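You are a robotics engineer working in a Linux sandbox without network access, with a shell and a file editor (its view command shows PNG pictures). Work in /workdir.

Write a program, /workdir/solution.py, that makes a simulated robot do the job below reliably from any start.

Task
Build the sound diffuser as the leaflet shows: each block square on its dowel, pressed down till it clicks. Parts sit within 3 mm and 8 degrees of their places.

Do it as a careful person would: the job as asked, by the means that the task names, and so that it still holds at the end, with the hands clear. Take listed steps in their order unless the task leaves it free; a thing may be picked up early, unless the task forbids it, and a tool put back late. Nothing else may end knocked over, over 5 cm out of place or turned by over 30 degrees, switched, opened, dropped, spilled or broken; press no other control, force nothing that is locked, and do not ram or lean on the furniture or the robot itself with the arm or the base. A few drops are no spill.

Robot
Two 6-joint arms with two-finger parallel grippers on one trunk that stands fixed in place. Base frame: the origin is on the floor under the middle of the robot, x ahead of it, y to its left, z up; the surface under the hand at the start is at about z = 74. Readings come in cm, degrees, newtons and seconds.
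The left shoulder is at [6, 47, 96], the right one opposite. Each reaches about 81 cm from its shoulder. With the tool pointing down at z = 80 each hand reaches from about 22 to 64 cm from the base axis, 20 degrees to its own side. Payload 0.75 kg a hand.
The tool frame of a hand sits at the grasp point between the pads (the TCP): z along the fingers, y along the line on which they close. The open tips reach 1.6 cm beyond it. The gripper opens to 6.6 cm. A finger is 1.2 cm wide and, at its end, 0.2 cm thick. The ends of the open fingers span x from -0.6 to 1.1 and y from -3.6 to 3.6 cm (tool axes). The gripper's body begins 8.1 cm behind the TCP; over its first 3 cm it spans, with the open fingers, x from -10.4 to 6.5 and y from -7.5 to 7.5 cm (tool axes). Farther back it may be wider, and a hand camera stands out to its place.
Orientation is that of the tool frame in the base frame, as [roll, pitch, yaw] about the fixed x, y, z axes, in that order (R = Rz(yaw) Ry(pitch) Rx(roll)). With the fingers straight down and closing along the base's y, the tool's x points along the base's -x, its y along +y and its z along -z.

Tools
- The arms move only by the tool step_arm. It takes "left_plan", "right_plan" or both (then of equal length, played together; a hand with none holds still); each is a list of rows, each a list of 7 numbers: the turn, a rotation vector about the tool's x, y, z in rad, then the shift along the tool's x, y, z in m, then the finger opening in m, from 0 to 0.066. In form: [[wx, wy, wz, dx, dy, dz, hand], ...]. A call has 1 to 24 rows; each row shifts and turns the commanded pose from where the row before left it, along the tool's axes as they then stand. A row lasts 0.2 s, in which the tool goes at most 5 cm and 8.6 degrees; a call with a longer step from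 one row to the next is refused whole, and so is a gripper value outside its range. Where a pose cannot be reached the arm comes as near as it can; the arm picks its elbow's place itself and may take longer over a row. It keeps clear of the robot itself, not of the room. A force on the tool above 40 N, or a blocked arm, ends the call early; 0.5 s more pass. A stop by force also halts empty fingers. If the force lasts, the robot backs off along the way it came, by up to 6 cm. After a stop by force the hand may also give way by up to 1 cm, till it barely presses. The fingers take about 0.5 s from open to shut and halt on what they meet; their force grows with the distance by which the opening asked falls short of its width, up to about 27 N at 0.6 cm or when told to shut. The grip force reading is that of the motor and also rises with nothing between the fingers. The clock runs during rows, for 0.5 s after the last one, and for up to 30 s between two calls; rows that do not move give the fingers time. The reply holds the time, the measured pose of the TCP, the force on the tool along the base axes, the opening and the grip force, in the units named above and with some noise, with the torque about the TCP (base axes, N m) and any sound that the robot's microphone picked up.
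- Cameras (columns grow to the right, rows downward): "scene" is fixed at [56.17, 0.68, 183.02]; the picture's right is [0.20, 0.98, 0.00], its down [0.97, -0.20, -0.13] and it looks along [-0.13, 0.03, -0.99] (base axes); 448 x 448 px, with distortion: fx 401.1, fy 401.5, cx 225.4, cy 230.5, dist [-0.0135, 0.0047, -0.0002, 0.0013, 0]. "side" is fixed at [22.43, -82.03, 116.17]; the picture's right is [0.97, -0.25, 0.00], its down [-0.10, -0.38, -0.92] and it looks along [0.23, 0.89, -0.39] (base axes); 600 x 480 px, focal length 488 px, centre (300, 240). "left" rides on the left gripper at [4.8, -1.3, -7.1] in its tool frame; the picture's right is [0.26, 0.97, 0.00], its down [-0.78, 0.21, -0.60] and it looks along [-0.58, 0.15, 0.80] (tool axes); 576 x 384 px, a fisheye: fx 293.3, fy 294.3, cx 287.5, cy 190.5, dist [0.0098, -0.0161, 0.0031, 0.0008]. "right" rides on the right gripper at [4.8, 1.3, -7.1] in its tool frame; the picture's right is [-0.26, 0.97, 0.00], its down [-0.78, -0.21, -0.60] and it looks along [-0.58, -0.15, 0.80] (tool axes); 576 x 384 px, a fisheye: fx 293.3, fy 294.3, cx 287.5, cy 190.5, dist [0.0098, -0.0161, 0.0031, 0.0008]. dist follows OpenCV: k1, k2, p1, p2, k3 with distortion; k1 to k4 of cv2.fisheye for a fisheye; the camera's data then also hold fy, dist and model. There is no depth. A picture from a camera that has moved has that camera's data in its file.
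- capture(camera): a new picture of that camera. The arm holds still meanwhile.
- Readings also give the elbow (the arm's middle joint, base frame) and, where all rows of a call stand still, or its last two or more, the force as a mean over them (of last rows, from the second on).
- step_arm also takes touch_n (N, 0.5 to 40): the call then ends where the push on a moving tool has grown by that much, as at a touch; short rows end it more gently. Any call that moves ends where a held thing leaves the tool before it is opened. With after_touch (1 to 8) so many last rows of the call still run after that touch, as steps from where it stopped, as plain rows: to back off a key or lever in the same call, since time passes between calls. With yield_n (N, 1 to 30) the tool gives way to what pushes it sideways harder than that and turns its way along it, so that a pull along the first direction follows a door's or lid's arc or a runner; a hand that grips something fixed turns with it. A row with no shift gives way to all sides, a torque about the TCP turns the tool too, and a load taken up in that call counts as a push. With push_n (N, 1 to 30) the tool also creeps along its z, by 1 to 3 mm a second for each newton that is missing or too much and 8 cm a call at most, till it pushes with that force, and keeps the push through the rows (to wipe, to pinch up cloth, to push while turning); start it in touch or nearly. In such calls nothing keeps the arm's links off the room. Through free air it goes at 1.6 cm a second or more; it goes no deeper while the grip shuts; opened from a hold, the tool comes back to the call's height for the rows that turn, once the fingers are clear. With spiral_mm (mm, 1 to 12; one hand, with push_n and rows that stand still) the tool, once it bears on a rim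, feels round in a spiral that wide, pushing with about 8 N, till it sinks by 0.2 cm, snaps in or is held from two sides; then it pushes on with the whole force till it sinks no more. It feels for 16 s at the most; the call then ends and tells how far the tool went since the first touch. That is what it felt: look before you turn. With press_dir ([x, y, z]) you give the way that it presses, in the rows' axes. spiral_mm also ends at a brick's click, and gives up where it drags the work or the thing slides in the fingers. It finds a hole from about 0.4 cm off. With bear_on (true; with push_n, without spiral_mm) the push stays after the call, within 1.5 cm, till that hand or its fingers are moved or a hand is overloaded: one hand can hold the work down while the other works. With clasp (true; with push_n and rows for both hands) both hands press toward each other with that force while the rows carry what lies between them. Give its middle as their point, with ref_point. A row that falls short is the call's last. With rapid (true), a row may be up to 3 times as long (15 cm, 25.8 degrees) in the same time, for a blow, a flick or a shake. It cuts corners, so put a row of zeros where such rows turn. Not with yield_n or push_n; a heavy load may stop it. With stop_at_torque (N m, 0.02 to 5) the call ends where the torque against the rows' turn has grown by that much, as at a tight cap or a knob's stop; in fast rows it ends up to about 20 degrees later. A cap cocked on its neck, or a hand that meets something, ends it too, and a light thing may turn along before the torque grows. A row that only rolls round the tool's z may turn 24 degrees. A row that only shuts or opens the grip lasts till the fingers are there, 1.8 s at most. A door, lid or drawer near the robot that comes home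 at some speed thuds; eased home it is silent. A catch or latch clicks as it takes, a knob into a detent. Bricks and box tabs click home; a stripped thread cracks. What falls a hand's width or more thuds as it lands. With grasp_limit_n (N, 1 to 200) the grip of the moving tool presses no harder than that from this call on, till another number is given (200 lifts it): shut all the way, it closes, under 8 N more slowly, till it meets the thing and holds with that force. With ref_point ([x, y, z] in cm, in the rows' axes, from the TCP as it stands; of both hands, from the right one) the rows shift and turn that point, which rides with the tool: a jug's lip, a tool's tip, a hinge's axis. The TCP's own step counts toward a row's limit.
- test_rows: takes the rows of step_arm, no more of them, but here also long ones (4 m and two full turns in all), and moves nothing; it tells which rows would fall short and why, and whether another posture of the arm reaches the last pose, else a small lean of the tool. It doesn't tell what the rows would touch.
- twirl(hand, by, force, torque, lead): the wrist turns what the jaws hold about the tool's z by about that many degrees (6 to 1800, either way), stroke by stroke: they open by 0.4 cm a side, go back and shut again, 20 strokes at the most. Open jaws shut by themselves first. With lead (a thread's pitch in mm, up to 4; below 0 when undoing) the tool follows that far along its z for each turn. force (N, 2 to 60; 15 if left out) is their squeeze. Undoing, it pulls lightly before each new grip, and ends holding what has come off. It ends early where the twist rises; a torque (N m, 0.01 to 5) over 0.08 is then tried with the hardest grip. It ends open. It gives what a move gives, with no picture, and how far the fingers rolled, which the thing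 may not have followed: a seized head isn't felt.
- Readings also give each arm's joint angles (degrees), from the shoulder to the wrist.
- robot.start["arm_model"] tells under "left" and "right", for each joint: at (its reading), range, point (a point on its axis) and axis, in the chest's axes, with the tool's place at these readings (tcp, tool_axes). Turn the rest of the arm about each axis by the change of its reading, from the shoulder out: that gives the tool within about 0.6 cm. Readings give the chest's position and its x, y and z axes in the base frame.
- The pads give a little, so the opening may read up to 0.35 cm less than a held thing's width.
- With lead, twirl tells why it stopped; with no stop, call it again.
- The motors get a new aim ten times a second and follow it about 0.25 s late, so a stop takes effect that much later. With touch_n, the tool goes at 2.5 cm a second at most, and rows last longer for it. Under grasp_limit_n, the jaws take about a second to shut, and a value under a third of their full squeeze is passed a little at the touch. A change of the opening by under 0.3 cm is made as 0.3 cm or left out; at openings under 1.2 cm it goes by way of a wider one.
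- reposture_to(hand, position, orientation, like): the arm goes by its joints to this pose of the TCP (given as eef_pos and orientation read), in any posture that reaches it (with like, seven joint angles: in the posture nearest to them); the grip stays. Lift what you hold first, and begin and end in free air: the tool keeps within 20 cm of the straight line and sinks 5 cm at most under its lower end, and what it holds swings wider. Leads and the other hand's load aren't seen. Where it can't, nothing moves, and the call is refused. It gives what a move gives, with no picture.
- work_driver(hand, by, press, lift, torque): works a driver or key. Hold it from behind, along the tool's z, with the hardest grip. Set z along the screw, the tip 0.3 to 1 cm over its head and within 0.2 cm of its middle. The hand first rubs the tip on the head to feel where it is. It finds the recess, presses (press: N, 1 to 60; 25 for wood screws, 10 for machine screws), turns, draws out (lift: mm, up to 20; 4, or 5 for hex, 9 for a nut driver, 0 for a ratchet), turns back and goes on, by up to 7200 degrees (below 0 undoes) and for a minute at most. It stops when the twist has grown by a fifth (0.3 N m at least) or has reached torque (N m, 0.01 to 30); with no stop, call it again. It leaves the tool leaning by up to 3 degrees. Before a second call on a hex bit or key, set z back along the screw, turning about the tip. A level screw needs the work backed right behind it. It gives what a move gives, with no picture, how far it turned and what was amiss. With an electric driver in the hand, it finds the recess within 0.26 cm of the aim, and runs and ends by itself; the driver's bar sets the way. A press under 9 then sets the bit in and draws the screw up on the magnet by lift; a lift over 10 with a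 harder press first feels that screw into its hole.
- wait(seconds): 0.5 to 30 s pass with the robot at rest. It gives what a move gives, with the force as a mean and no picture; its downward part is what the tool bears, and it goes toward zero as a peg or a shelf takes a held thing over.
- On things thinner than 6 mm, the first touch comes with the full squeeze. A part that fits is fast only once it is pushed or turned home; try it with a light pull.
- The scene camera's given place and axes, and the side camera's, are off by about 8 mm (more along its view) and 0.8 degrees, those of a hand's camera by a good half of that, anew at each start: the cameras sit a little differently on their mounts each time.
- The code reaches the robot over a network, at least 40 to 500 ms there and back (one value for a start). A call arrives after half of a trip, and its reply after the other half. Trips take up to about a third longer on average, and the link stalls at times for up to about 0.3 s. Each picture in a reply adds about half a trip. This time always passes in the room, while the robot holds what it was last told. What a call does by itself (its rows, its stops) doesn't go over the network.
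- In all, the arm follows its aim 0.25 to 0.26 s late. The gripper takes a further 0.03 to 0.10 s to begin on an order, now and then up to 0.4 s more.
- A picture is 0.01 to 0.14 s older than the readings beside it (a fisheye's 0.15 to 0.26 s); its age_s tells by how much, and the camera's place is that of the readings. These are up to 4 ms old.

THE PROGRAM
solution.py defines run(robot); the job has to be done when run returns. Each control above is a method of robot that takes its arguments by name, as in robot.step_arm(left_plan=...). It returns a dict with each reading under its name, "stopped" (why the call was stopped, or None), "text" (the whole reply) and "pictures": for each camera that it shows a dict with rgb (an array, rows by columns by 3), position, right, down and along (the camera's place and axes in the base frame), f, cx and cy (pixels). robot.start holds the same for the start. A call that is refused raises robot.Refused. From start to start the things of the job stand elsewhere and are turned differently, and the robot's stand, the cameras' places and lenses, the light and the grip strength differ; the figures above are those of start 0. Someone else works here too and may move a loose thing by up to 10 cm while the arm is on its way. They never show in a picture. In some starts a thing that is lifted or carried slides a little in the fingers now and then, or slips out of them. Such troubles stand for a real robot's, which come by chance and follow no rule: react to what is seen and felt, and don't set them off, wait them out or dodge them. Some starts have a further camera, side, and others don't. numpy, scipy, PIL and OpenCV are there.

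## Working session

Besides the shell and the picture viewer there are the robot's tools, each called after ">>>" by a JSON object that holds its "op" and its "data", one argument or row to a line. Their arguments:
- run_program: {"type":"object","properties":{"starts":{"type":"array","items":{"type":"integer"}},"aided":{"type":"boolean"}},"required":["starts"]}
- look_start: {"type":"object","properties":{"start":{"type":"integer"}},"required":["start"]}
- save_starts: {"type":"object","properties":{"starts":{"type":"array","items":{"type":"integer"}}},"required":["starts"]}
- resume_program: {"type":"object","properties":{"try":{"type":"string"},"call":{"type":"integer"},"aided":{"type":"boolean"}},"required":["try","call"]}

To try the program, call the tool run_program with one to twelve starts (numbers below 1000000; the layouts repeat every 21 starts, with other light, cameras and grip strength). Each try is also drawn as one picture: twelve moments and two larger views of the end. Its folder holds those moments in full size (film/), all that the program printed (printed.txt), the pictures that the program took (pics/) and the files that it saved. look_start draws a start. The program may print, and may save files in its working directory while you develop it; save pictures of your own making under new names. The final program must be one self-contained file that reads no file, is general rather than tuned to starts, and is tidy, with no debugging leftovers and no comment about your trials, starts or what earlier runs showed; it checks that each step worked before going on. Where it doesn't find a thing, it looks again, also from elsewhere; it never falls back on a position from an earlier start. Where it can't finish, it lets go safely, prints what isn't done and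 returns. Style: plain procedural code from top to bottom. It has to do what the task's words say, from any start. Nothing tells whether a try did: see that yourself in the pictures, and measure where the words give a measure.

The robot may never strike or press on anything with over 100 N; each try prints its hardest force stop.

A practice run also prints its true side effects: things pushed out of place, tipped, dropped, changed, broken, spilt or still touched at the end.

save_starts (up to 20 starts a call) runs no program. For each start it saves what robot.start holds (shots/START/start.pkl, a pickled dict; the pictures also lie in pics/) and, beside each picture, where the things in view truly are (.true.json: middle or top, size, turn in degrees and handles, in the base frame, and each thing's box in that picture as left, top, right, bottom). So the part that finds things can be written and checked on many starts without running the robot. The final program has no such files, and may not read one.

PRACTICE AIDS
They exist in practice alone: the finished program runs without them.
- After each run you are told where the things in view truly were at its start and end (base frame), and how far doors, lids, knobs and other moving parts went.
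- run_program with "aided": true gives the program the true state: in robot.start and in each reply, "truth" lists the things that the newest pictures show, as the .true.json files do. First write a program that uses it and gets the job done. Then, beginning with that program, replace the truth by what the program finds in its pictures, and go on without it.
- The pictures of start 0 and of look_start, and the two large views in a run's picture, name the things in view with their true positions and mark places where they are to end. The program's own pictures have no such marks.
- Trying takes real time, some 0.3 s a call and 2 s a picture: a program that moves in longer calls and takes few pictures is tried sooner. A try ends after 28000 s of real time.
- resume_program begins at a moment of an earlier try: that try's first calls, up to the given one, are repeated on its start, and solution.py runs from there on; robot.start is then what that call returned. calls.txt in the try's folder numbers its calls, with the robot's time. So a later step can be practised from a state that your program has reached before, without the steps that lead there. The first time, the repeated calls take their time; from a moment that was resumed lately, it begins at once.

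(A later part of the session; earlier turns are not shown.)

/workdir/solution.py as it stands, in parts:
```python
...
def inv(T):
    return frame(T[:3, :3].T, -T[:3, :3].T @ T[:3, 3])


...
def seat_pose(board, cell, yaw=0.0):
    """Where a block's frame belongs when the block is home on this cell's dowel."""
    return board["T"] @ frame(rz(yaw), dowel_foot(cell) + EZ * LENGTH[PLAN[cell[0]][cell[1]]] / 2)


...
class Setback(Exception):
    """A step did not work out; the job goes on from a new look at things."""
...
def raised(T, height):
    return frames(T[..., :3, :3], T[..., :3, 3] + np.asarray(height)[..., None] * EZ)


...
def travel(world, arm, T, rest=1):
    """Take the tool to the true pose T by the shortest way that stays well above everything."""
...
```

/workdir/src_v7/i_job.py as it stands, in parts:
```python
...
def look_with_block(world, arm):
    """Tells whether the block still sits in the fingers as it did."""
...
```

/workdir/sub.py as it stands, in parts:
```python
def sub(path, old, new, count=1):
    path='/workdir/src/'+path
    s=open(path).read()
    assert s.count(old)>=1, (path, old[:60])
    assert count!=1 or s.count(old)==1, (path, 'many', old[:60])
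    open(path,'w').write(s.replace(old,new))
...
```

```bash
cd /workdir && ls && wc -l src/*
```

```text
armerr.pkl
build.py
colours.npy
dbg.py
dev.py
drops.py
e2.py
e3.py
e4.py
e5.py
e6.py
e7.py
e8.py
e9.py
eaid.py
ebase.py
ed1.py
ed2.py
ed3.py
ev.py
faces.pkl
fitted.pkl
lint.py
mkres.py
mont.py
pics
postures.py
px13.npy
res.py
rp.py
runs
shots
solution.py
src
src_v1
src_v2
src_v3
src_v4
src_v5
src_v6
src_v7
start0
sub.py
t1.py
t10.py
t11.py
t12.py
t13.py
t14.py
t15.py
t16.py
t17.py
t18.py
t2.py
t20.py
t21.py
t22.py
t23.py
t23b.py
t24.py
t25.py
t26.py
t27.py
t28.py
t29.py
t3.py
t30.py
t31.py
t32.py
t33.py
t34.py
t35.py
t36.py
t37.py
t4.py
t40.py
t41.py
t42.py
t43.py
t44.py
t45.py
t46.py
t47.py
t48.py
t49.py
t5.py
t50.py
t51.py
t52.py
t53.py
t54.py
t55.py
t56.py
t57.py
t58.py
t6.py
t7.py
t8.py
t9.py
twist.py
v
    99 src/a_geom.py
   126 src/b_kin.py
   124 src/c_model.py
   354 src/d_vision.py
   137 src/e_motion.py
   249 src/f_find.py
   306 src/g_map.py
   316 src/h_plan.py
   591 src/i_job.py
  2302 total
```

```bash
cd /workdir && cat src/i_job.py
```

```text
# ---------------------------------------------------------------- looking round

# Places of the left hand (x, y, heading), mirrored for the right one: for waiting, and for the first look round.
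PARKING = ((26, 50, 0), (19, 27, -57), (16, 68, 64))
TOUR = ((38, 38, -60), (44, 20, -70), (36, 6, -10), (35, 20, 35))


def park_pose(world, arm):
    """A place beside the work at which the arm hides least of the table from the scene camera."""
    side, pic = np.sign(arm["shoulder"][1]), world["robot"].start["pictures"]["scene"]
    table = np.stack(np.meshgrid(np.arange(28, 70, 3), np.arange(-36, 48, 3), [TABLE]), -1).reshape(-1, 3)
    poses, hidden = [pointing([x, y * side, TABLE + 31], heading * side * RAD) for x, y, heading in PARKING], []
    for T in poses:
        view = {"pic": pic, "rig": world["scene"]["T"], "mount": np.eye(4), "mask": np.zeros_like(pic["rgb"][..., 0])}
        for hull in arm_hulls(arm, inverse(arm, T)):
            hide(view, hull, 3)
        hidden.append(1 - in_sight(view, pixels(view, table)).mean() + 0.03 * len(hidden))
    return poses[np.argmin(hidden)]


def park(world):
    """Take the busy arm out of the way; with a block in its hand it stays over the table."""
    arm = world["busy"]
    if arm and arm["held"]:
        travel(world, arm, pointing([33, 34 * np.sign(arm["shoulder"][1]), TABLE + 22]), 0)
    elif arm:
        travel(world, arm, arm["park"], 0)
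        world["busy"] = None


def employ(world, arm):
    """Only one arm at a time is over the table."""
    if world["busy"] is not arm:
        park(world)
    world["busy"] = arm


def swing(arm, T):
    """A move high over the near part of the table, where nothing stands that tall."""
    for _ in range(3):
        try:
            return follow(arm, paced(arm, [arm["q"], joints_for(arm, T)], 4.0), 1)
        except Setback:
            get_in_step(arm)


def first_survey(world):
    """Find the things, and each arm's and camera's errors, from the scene camera and a tour of each hand."""
    robot, views = world["robot"], []
    for arm in world["arms"]:
        arm["park"] = park_pose(world, arm)
        swing(arm, arm["park"])
    look(world, world["scene"])
    for arm in world["arms"]:
        side, shots = np.sign(arm["shoulder"][1]), []
        for x, y, heading in TOUR:
            swing(arm, pointing([x, y * side, TABLE + 20], heading * side * RAD))
            shots.append((robot.capture(camera=arm["name"])["pictures"][arm["name"]], arm["q"], arm["sense"]))
        arm["mount"] = find_mount([shot[0] for shot in shots], arm["nominal_mount"], WIDE_OPEN)
        for pic, arm["q"], arm["sense"] in shots:
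            arm["way"] = 1.0
            views.append(digest(world, arm, pic)["view"])
        swing(arm, arm["park"])
    world["leaflet"] = find_leaflet(views + [look(world, world["scene"])["view"]])
    return True


def look_at(world, points, normals):
    """Look at these points with a hand's camera; if no hand gets a sight of them, with the scene camera."""
    arm, T = choose_viewpoint(world, np.array(points), np.array(normals))
    if arm:
        employ(world, arm)
        travel(world, arm, T)
    return look(world, arm or world["scene"])


def likely_place(result, thing):
    """Where a lost thing may be: at a patch of its colour that a view leaves unexplained, or where it was last."""
    eye, last = eye_of(result["view"]), thing["T"][:3, 3]
    ways = [patch.mean(0) for patch in stray_patches(result["view"], result["model"], thing["kind"], True)[0]]
    places = [eye + way * (TABLE + 3 - eye[2]) / way[2] for way in ways]
    nearest = min(places, key=lambda place: np.linalg.norm(place - last), default=last)
    return nearest if np.linalg.norm(nearest - last) < 25 else last


def seek(world):
    """Look for the lost things: with the scene camera, then with the hands, at likely places and all over."""
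    say('  SEEK', [t['kind'] for t in lost(world)])  #dbg
    park(world)
    overview = look(world, world["scene"])
    table = np.stack(np.meshgrid(np.arange(28, 76, 4), np.arange(-44, 58, 4), [TABLE + 2]), -1).reshape(-1, 3)
    for k in range(10):
        if not lost(world) or not len(table):
            break
        points, normal = table, EZ
        places = [likely_place(overview, thing) for thing in lost(world) if thing["T"] is not None]
        if places and k < 4:
            points = places[k % len(places)] * [1, 1, 0] + [0, 0, TABLE + 4] + CORNERS * [2 + k, 2 + k, 2]
            normal = unit(EZ + 0.5 * min(k, 1) * rz(np.array(2.1 * k))[0])
        view = look_at(world, points, np.tile(normal, (len(points), 1)))["view"]
        table = table[~in_sight(view, pixels(view, table), 30) | (np.linalg.norm(table - eye_of(view), axis=1) > 38)]
    for thing in lost(world):
        thing["sought"] = True


def make_sure_of_board(world):
    """The bare cell tells which way round the board lies."""
    board = world["board"]
    for _ in range(4):
        if board["state"] == "lost":
            raise Setback("the board is not found")
        if len(on_board(world)) > 1 or board["bare"][0] - board["bare"][1:].max() > 3:
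            return
        look_at(world, [apply(board["T"], dowel_foot((r, c)) + EZ) for r in (1, 2) for c in (1, 2)], [EZ] * 4)


def make_sure_of_holes(world, kind):
    """Look at the ends of the loose blocks of a kind till it is clear where their holes are."""
    for _ in range(5):
        unsure = [block for block in loose(world, kind) if block["hole"] * block["sure"] < 0.9]
        if not unsure:
            return
        faces = [end_face(block, end) for block in unsure for end in (-1, 1)]
        faces = [face for face in faces if face[2, 2] > -0.5]
        say('  holes', [(t['T'][:3, 3], t['hole']) for t in unsure])  #dbg
        look_at(world, [face[:3, 3] for face in faces], [face[:3, 2] for face in faces])


# ---------------------------------------------------------------- taking, turning and seating blocks

# Offsets for further tries where a block stays on top of something: along and across the pads.
NUDGES = 0.13 * np.array([[0, 0], [0, 0], [1, 0], [-1, 0], [0, 1], [0, -1]])


def drawn_back(T, block):
    """The tool pose T, drawn up between its open fingers till their tips clear the block."""
    way = unit(EZ - T[2, 1] * T[:3, 1])
    return shifted(T, way * (max((corners(block) @ way).max() - T[:3, 3] @ way + 1.7, 0) + 1.5))


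def pick(world, arm, block, grip, opening, askew=False):
    employ(world, arm)
    arm["opening"], planned, world["trying"] = opening, block["T"], [block["T"] @ grip]
    travel(world, arm, drawn_back(block["T"] @ grip, block))
    for _ in range(3):
        stir(world, [block], 0.25, 4)
        look(world, arm)
        moved = gap(planned, block["T"])
        if block["state"] != "loose" or np.linalg.norm(moved[:3]) > 2.5 or np.linalg.norm(moved[3:]) > 0.4:
            raise Setback("the %s block is not as it was" % block["kind"])
        miss = gap(true_pose(arm), drawn_back(block["T"] @ grip, block))
        say('    hover miss', deg(miss), 'moved', deg(moved))  #dbg
        if np.linalg.norm(miss[:2]) < 0.5 and np.linalg.norm(miss[3:]) < 4 * RAD:
            break
        glide(arm, drawn_back(block["T"] @ grip, block), 1.0, 1)
    glide(arm, block["T"] @ grip, 1.0)
    if gap(true_pose(arm), block["T"] @ grip)[2] < -0.7:
        raise Setback("the fingers met something")
    say('    grip miss', deg(gap(true_pose(arm), block['T'] @ grip)), arm['force'])  #dbg
    span = 2 * block["half"][abs(grip[:3, 1]).argmax()]
    set_fingers(arm, span - SQUEEZE)
    send(arm, [arm["aim"]])
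    if not span - 0.55 < arm["width"] < span + (1.8 if askew else 0.35):
        raise Setback("the fingers did not close on the block")
    block.update(state="held", hold=inv(true_pose(arm)) @ block["T"], span=span, askew=askew, fit_to_seat=not askew)
    arm["held"] = block
    glide(arm, raised(true_pose(arm), 3.0), 1.0, 1)
    look_with_block(world, arm)


def slipped(arm):
    return arm["held"] and arm["width"] < arm["held"]["span"] - 0.7


def look_with_block(world, arm):
    """Tells whether the block still sits in the fingers as it did."""
    before = arm["held"]["hold"]
    look(world, arm)
    say('    hold change', deg(gap(before, arm['held']['hold'])), arm['held']['seen'], world['views'][-1]['held'][:3], 'width', arm['width'])  #dbg
    if slipped(arm):
        raise Setback("the block has slipped out")
    return (abs(gap(before, arm["held"]["hold"])) < np.repeat([0.8, 10 * RAD], 3)).all()


def held_pose(arm):
    return true_pose(arm) @ arm["held"]["hold"]


def bring(arm, T, pace=0.7, rest=0, learn=True):
    glide(arm, T @ inv(arm["held"]["hold"]), pace, rest, learn)


def let_go(arm):
    block, arm["held"] = arm["held"], None
    set_fingers(arm, WIDE_OPEN if block["askew"] else OPEN)
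    glide(arm, drawn_back(true_pose(arm), block), 1.0, 1, False)


def set_down(world, arm, T):
    block = arm["held"]
    world["trying"] = [T @ inv(block["hold"])]
    travel(world, arm, raised(T, 3.0) @ inv(block["hold"]))
    if not look_with_block(world, arm):
        raise Setback("the block has slid in the fingers")
    if clearances([heights(world, 0.2)], T, outline(dict(block, T=np.eye(4))))[0] < -0.7:
        raise Setback("the place is not free any more")
    bring(arm, raised(T, 0.5))
    bring(arm, raised(T, -0.05), 0.4, 0, False)
    say('    set down miss', deg(gap(held_pose(arm), T)), arm['force'])  #dbg
    doubt = on_level(0.8, 15) if block["askew"] else on_level(0.3, 4)
    put(world, block, shifted(T, (held_pose(arm) - T)[:3, 3] * [1, 1, 0]), doubt)
    block.update(level=True, sure=True)
    let_go(arm)
    look(world, arm)


def foot_miss(arm, seat):
    """From the seat to where the held block's lower end is."""
    foot = -EZ * arm["held"]["half"][2]
    return apply(held_pose(arm), foot) - apply(seat, foot)


def sink(arm, seat, aside, height):
    """Lower the held block's foot to this height over its seat in small steps; tells whether nothing held it up."""
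    start, droops = foot_miss(arm, seat)[2], [arm["droop"]]
    for z in np.linspace(start, height, int(abs(start - height) / 0.32) + 2)[1:]:
        droops.append(arm["droop"])
        bring(arm, shifted(seat, aside + z * EZ))
        if foot_miss(arm, seat)[2] > z + 0.42:
            arm["droop"] = droops[-2]
            bring(arm, shifted(seat, aside + z * EZ), learn=False)
        if foot_miss(arm, seat)[2] > z + 0.42:
            return False
    return True


def look_at_seat(world, arm, cell):
    before = seat_pose(world["board"], cell)
    if not look_with_block(world, arm):
        raise Setback("the block has slid in the fingers")
    if world["board"]["state"] == "lost" or np.linalg.norm(gap(before, seat_pose(world["board"], cell))[:3]) > 2:
        raise Setback("the board has moved")
    if not arm["held"]["seen"]:
        arm["held"]["fit_to_seat"] = False
        raise Setback("the held block cannot be made out")


def line_up(world, arm, cell, yaw, aside, level):
    """Hold the block just over a level, at an offset from its seat, as exactly as the camera and the joints allow."""
    for looks in range(3):
        seat = seat_pose(world["board"], cell, yaw)
        if looks or foot_miss(arm, seat)[2] > level + 2:
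            bring(arm, shifted(seat, aside + EZ * (level + (1.1 if level == DOWEL_HEIGHT else 1.5))), 0.7, 1)
        if foot_miss(arm, seat)[2] > level + 0.8:
            sink(arm, seat, aside, level + 0.65)
        read = foot_miss(arm, seat) - aside  #dbg
        look_at_seat(world, arm, cell)
        miss = foot_miss(arm, seat_pose(world["board"], cell, yaw)) - aside
        say('    line up', level, aside * 10, 'read', read * 10, 'seen', miss * 10, 'turn', deg(gap(held_pose(arm), seat))[3:], arm['force'])  #dbg
        if np.linalg.norm(miss[:2]) < 0.16 + 0.04 * looks:
            return


def lower_onto_dowel(world, arm, cell, yaw):
    """Take the block down past each neighbour's top and onto the dowel; tells whether it went."""
    round_it = neighbours(world, cell)
    stalls = {level: 0 for level in [DOWEL_HEIGHT] + [length for _, length in round_it]}
    for _ in range(16):
        ahead = [level for level in stalls if level < foot_miss(arm, seat_pose(world["board"], cell, yaw))[2] + 0.25]
        if not ahead or stalls[max(ahead)] == len(NUDGES):
            return not ahead
        level = max(ahead)
        away = sum((np.r_[step, 0] * (0.14 if length == level else 0.07) / np.abs(step).sum() ** 2
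                    for step, length in round_it if length >= level > DOWEL_HEIGHT), np.zeros(3))
        across = true_pose(arm)[:3, 1] * [1, 1, 0]
        nudge = NUDGES[stalls[level]] @ [np.cross(EZ, across), across]
        aside = nudge - world["board"]["T"][:3, :3] @ away.clip(-0.15, 0.15)
        line_up(world, arm, cell, yaw, aside, level)
        seat = seat_pose(world["board"], cell, yaw)
        passed = sink(arm, seat, aside, level - 0.7)
        say('    level', level, 'foot', foot_miss(arm, seat) * 10, arm['force'], passed, stalls[level])  #dbg
        for newtons in (6, 9) if level == DOWEL_HEIGHT and not passed else ():
            if foot_miss(arm, seat)[2] > level - 0.35:
                bear_down(arm, newtons)
                say('    coax', newtons, foot_miss(arm, seat) * 10, arm['force'])  #dbg
        if foot_miss(arm, seat)[2] > level - 0.35:
            stalls[level] += 1
            bring(arm, shifted(seat, foot_miss(arm, seat) + 1.0 * EZ), 0.7, 1, False)
    return False


def press(arm, forces):
    """Press straight down, harder and harder, till there is a click."""
    for newtons in forces:
        if arm["clicks"]:
            break
        bear_down(arm, newtons)
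        say('    press', newtons, 'z %.2f' % true_pose(arm)[2, 3], arm['force'], arm['clicks'])  #dbg
    ease_off(arm)


def seat_block(world, arm, cell, T):
    block, board = arm["held"], world["board"]
    yaw = np.round(rotvec(board["T"][:3, :3].T @ T[:3, :3])[2] / (np.pi / 2)) * np.pi / 2
    entry, grip = entry_height(world, cell), T @ inv(block["hold"])
    world["trying"], higher = [grip], raised(grip, entry + 1.5)
    travel(world, arm, higher if room(arm, joints_for(arm, higher)) > 3 else raised(grip, entry))
    look_at_seat(world, arm, cell)
    bring(arm, raised(seat_pose(board, cell, yaw), entry), 0.7, 1)
    arm["clicks"] = 0
    went_on = lower_onto_dowel(world, arm, cell, yaw)
    if went_on:
        bring(arm, raised(seat_pose(board, cell, yaw), -0.1), 0.4, 0, False)
        press(arm, (8, 14, 20))
    if went_on and not arm["clicks"]:
        send(arm, [arm["aim"]])
        look_with_block(world, arm)
        went_on = foot_miss(arm, seat_pose(board, cell, yaw))[2] < 0.9
        say('    no click', foot_miss(arm, seat_pose(board, cell, yaw)) * 10)  #dbg
    if not went_on:
        raise Setback("the block does not go onto its dowel")
    put_on_board(world, block, cell, seat_pose(board, cell, yaw))
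    block["home"] = arm["clicks"] > 0
    let_go(arm)
    stir(world, on_board(world), 0.1, 0.7)
    look(world, arm)


def go_to_seated(world, arm, block, T, hover):
    """Bring the open hand to the pose hover, on its way to the pose T at a block on the board, and look."""
    employ(world, arm)
    arm["opening"], world["trying"], before = OPEN, [T], block["T"]
    travel(world, arm, hover)
    result = look(world, arm)
    if block["state"] != "seated" or np.linalg.norm(gap(before, block["T"])[:3]) > 2:
        raise Setback("the board has moved")
    return result


def square_seat(world, block):
    return named_like(seat_pose(world["board"], block["cell"]), block["T"])


def measure_twist(world, block, result):
    """How far a block is turned from square on its dowel, by the best of several fits to a view."""
    seat, others = square_seat(world, block), [b for b in result["model"] if b.get("number") != block["number"]]
    rivals = [dict(block, T=seat @ frame(rz(np.array(a * RAD)))) for a in (0, 5, -5, 10, -10, 15, -15, 20, -20)]
    support = [polish(result["view"], others, [rival], on_level(0.1, 4)) for rival in rivals]
    twist = gap(seat, rivals[np.argmax(support)]["T"])[5] * (max(support) > 0.5)
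    say('    twist %.1f' % (twist / RAD), np.array(support))  #dbg
    put_on_board(world, block, block["cell"], seat @ frame(rz(np.array(twist))))
    return twist


def square_up(world, block):
    """Turn a block that sits askew on its dowel square, by shutting the fingers on it in line with the board."""
    grips = grips_for(block["kind"])[0].reshape(-1, 4, 4)
    arm, T = choose_pose(world, block, square_seat(world, block) @ grips, 4.5, OPEN)
    say('  SQUARE', block['cell'], deg(gap(square_seat(world, block), block['T'])))  #dbg
    grip = inv(world["board"]["T"]) @ T
    go_to_seated(world, arm, block, T, drawn_back(T, block))
    glide(arm, drawn_back(world["board"]["T"] @ grip, block), 1.0, 1)
    glide(arm, world["board"]["T"] @ grip, 0.7)
    for opening in (SIDE - SQUEEZE, SIDE - SQUEEZE, OPEN):
        set_fingers(arm, opening)
    put_on_board(world, block, block["cell"], square_seat(world, block))
    glide(arm, drawn_back(true_pose(arm), block), 1.0, 1, False)
    stir(world, on_board(world), 0.2, 2)
    look(world, arm)


def press_home(world, block):
    """Press a block that is on its dowel down with the shut fingertips; one that sits askew is squared instead,
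    for once it has clicked it no longer turns."""
    block["pressed"] += 1
    arm, T = choose_pose(world, block, fingertip_poses(apply(block["T"], EZ * block["half"][2])), 2.0, 0.0)
    touch = inv(world["board"]["T"]) @ T
    twist = measure_twist(world, block, go_to_seated(world, arm, block, T, raised(T, 2.2)))
    if abs(twist) > 3.5 * RAD and block["pressed"] <= 2:
        square_up(world, block)
        return
    set_fingers(arm, 0.0)
    glide(arm, raised(world["board"]["T"] @ touch, 1.2), 0.7)
    glide(arm, raised(world["board"]["T"] @ touch, -0.1), 0.4, 0, False)
    arm["clicks"] = 0
    try:
        press(arm, (12, 20, 26, 31, 35))
    finally:
        block["home"] = arm["clicks"] > 0
    glide(arm, raised(true_pose(arm), 2.5), 1.0, 0, False)
    set_fingers(arm, OPEN)


# ---------------------------------------------------------------- the job

# So many steps in a row may pass without a further block getting home.
PATIENCE = 24


def next_cell(world, kind=None):
    """The leaflet's order, lowest blocks first; among equals the cell that is hardest to reach."""
    taken = [thing["cell"] for thing in world["things"]]
    free = [cell for cell in CELLS if cell not in taken and kind in (None, PLAN[cell[0]][cell[1]])]
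    return min(free, default=None, key=lambda cell: (
        LENGTH[PLAN[cell[0]][cell[1]]],
        -min(np.linalg.norm(seat_pose(world["board"], cell)[:3, 3] - arm["shoulder"]) for arm in world["arms"])))


def loose(world, kind=None):
    return [t for t in known(world) if not t["cell"] and t["kind"] in ((kind,) if kind else LENGTH)]


def note_fallen_onto_dowels(world):
    """A block that slipped right over its dowel only needs pressing."""
    for block in loose(world):
        cell = min(CELLS, key=lambda cell: np.linalg.norm(gap(seat_pose(world["board"], cell), block["T"])[:2]))
        seat = seat_pose(world["board"], cell)
        off = abs(gap(seat, named_like(block["T"], seat)))
        if PLAN[cell[0]][cell[1]] == block["kind"] and (off < [0.35, 0.35, 0.7, 0.1, 0.1, 0.1]).all() \
                and cell not in [thing["cell"] for thing in world["things"]]:
            put_on_board(world, block, cell, seat)


def fetch(world, blocks, must_move):
    """Take up that one of these blocks of a kind which gets to its cell most easily; tells whether one was taken."""
    cell, clear = next_cell(world, blocks[0]["kind"]), [block for block in blocks if block["hole"] >= 0.5]
    for leeway in (0.0, 1.0) if clear else ():
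        plan = make_plan(world, cell, leeway, blocks[0] if must_move else None)
        (cost, arm, grip), block = min(((choose_grip(world, plan, b, leeway), b) for b in clear), key=lambda e: e[0][0])
        say('  FETCH', cell, block['kind'], block['T'][:3, 3], block['T'][:3, 2], 'cost %.1f' % cost, arm['name'], 'grip', grip[:3, 3], grip[:3, 2], grip[:3, 0], 'onward %.1f' % plan['onward'].min(), 'clock', DBG.get('clock'))  #dbg
        if np.isfinite(cost):
            pick(world, arm, block, grip, OPEN - 0.7 * leeway)
            return True
    for block in blocks if must_move or not clear or np.isfinite(plan["onward"].min()) else ():
        cost, arm, grip, opening = choose_rough_grip(world, block)
        say('  HAUL', block['T'][:3, 3], block['T'][:3, 2], 'cost %.1f' % cost, arm and (arm['name'], 'grip', grip[:3, 3], grip[:3, 2], grip[:3, 1], opening))  #dbg
        if np.isfinite(cost):
            pick(world, arm, block, grip, opening, True)
            return True
    return False


def shove(world, block):
    """Push a block that cannot be gripped where it is; tells whether there is a way to."""
    cost, arm, T, stroke = choose_shove(world, block)
    say('  SHOVE', block['kind'], block['T'][:3, 3], 'cost %.1f' % cost, stroke)  #dbg
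    if not np.isfinite(cost):
        return False
    employ(world, arm)
    arm["opening"], touch, world["trying"] = OPEN, inv(block["T"]) @ T, [T]
    travel(world, arm, raised(T, corners(block)[:, 2].max() - T[2, 3] + 3.5))
    look(world, arm)
    if block["state"] != "loose" or np.linalg.norm(gap(T, block["T"] @ touch)[:3]) > 1.5:
        raise Setback("the %s block is not as it was" % block["kind"])
    set_fingers(arm, 0.0)
    glide(arm, block["T"] @ touch, 1.0)
    block.update(state="lost", sought=False, T=shifted(block["T"], stroke - SHOVE_GAP * unit(stroke)))
    world["views"] = []
    glide(arm, shifted(true_pose(arm), stroke), 0.5, 0, False)
    glide(arm, shifted(true_pose(arm), 3 * EZ - unit(stroke)), 1.0, 0, False)
    set_fingers(arm, OPEN)
    return True


def take_next(world):
    """Take a block that has fallen on or against something, else one for the next cell, else one that is in the way."""
    cell, board = next_cell(world), world["board"]
    kind, site = PLAN[cell[0]][cell[1]], dict(board, half=board["half"] + [0.5, 0.5, 15])
    make_sure_of_holes(world, kind)
    wanted = loose(world, kind)
    fallen = [b for b in loose(world) if not b["level"] and b["kind"] == kind or collides(b, [site])]
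    fallen.sort(key=lambda block: -block["T"][2, 3])
    if any(fetch(world, [block], True) for block in fallen) or wanted and fetch(world, wanted, False):
        return
    spots = [dict(block, half=block["half"] + 3.5) for block in wanted + fallen]
    spots.append(dict(board, T=seat_pose(board, cell), half=np.full(3, 10.0)))
    in_the_way = [b for b in loose(world) if collides(b, [spot for spot in spots if spot["T"] is not b["T"]])]
    world["rng"].shuffle(in_the_way)
    if wanted and any(fetch(world, [b], True) for b in in_the_way) or any(shove(world, b) for b in fallen + wanted):
        return
    for thing in lost(world):
        thing["sought"] = False
    raise Setback("no %s block can be taken" % kind)


def next_step(world):
    """Do the next piece of the job; tells whether any was left."""
    arm, world["trying"] = holder(world), []
    if arm and world["board"]["state"] != "lost":
        cell = next_cell(world, arm["held"]["kind"])
        T, is_seat = choose_station(world, arm, cell, arm["held"]["fit_to_seat"] and cell == next_cell(world))
        if is_seat:
            seat_block(world, arm, cell, T)
        else:
            set_down(world, arm, T)
        return True
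    look(world, world["scene"])
    if any(not thing["sought"] for thing in lost(world)) or world["board"]["state"] == "lost":
        seek(world)
    make_sure_of_board(world)
    if arm:
        return True
    note_fallen_onto_dowels(world)
    unclicked = [block for block in on_board(world)[1:] if not block["home"] and block["pressed"] < 5]
    if unclicked:
        press_home(world, unclicked[0])
    elif next_cell(world):
        take_next(world)
    return bool(unclicked or next_cell(world))


def recover(world):
    """After a setback: note a lost block or else the pose that failed, free the fingers and draw the hand up."""
    arm, tried = world["busy"], world["trying"]
    world["trying"] = []
    if arm is None:
        return
    if not arm["in_step"]:
        get_in_step(arm)
    if slipped(arm):
        last = frame(None, np.minimum(held_pose(arm)[:3, 3], [99, 99, TABLE + 9]))
        arm["held"].update(state="lost", T=last, hole=0.0, sought=False)
        arm["held"], world["views"] = None, []
    else:
        world["failed"] += tried
    if not arm["held"]:
        set_fingers(arm, OPEN)
    maps, here = [heights(world, 1.0)], true_pose(arm)
    lifts = np.arange(0.0, 13.0)
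    poses = raised(here, lifts)
    usable = room(arm, joints_for(arm, poses, arm["q"])) > -3
    clear = clearances(maps, poses, carried_points(arm))[0] > 1.5
    lift = lifts[usable & clear][0] if (usable & clear).any() else lifts[usable].max(initial=0)
    if lift:
        glide(arm, raised(here, lift), 1.0, 0, False)


def put_away(world):
    arm = holder(world)
    if arm:
        set_down(world, arm, choose_station(world, arm, next_cell(world, arm["held"]["kind"]), False)[0])


def lay_down(world):
    """Lower a block for which there is no proper place onto whatever is under it, and let go."""
    arm = holder(world)
    if arm:
        height = clearances([heights(world, 0.2)], true_pose(arm), carried_points(arm))[0]
        glide(arm, raised(true_pose(arm), 0.2 - height), 1.0, 0, False)
        put(world, arm["held"], held_pose(arm), spread(1.0, 8))
        let_go(arm)


def attempt(step, world):
    """A step's result; None after a setback, from which the arm then recovers."""
    for action in (step, recover, recover):
        try:
            result = action(world)
            return result if action is step else None
        except (Setback, world["robot"].Refused, ValueError, cv2.error) as trouble:
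            world["trouble"] = str(trouble)
            if not isinstance(trouble, Setback): say('EXCEPTION', __import__('traceback').format_exc())  #dbg
            say('SETBACK', trouble, DBG.get('clock'))  #dbg
            DBG['setbacks'] = DBG.get('setbacks', 0) + 1  #dbg
    return None


def blocks_home(world):
    return [thing["cell"] for thing in world["things"] if thing["home"]]


def run(robot):
    world = make_world(robot)
    DBG['world'] = world  #dbg
    surveyed = any(attempt(first_survey, world) for _ in range(3))
    fruitless = 0
    while surveyed and fruitless < PATIENCE:
        before = len(blocks_home(world))
        if attempt(next_step, world) is False:
            break
        fruitless = 0 if len(blocks_home(world)) > before else fruitless + 1
    for step in (put_away, put_away, lay_down, park, park, park):
        attempt(step, world)
    look(world, world["scene"])  #dbg
    missing = [cell for cell in CELLS if cell not in blocks_home(world)]
    for row, column in missing:
        print("not done: the %s block in row %d, column %d" % (PLAN[row][column], row + 1, column + 1))
    print("last setback: %s" % world["trouble"] if missing else "all blocks have clicked home")
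    print("setbacks", DBG.get('setbacks'), "clock", DBG["clock"], "looks", DBG.get("n"), "home", len(blocks_home(world)))  #dbg
```

```bash
cd /workdir && python3 - <<'EOF'
from sub import sub
sub('i_job.py', '''def held_pose(arm):
''', '''def check_hold(world, arm):
    if not look_with_block(world, arm):
        world["trying"] = []
        raise Setback("the block has slid in the fingers")


def held_pose(arm):
''')
sub('i_job.py', '''    travel(world, arm, raised(T, 3.0) @ inv(block["hold"]))
    if not look_with_block(world, arm):
        raise Setback("the block has slid in the fingers")
''', '''    travel(world, arm, raised(T, 3.0) @ inv(block["hold"]))
    check_hold(world, arm)
''')
sub('i_job.py', '''    before = seat_pose(world["board"], cell)
    if not look_with_block(world, arm):
        raise Setback("the block has slid in the fingers")
''', '''    before = seat_pose(world["board"], cell)
    check_hold(world, arm)
''')
EOF
cat sub.py; diff -r src src_v7; python3 build.py --final && python3 lint.py; wc -l solution.py
```

```text
def sub(path, old, new, count=1):
    path='/workdir/src/'+path
    s=open(path).read()
    assert s.count(old)>=1, (path, old[:60])
    assert count!=1 or s.count(old)==1, (path, 'many', old[:60])
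    open(path,'w').write(s.replace(old,new))
def swap(path, first, nxt, new):
    "replace from the line starting with first up to (not including) nxt"
    path='/workdir/src/'+path
    s=open(path).read();a=s.index(first);b=s.index(nxt,a+1) if nxt else len(s)
    open(path,'w').write(s[:a]+new+s[b:])
diff -r src/i_job.py src_v7/i_job.py
187,192d186
< def check_hold(world, arm):
<     if not look_with_block(world, arm):
<         world["trying"] = []
<         raise Setback("the block has slid in the fingers")
< 
< 
211c205,206
<     check_hold(world, arm)
---
>     if not look_with_block(world, arm):
>         raise Setback("the block has slid in the fingers")
246c241,242
<     check_hold(world, arm)
---
>     if not look_with_block(world, arm):
>         raise Setback("the block has slid in the fingers")
2261 lines
2260 solution.py
```

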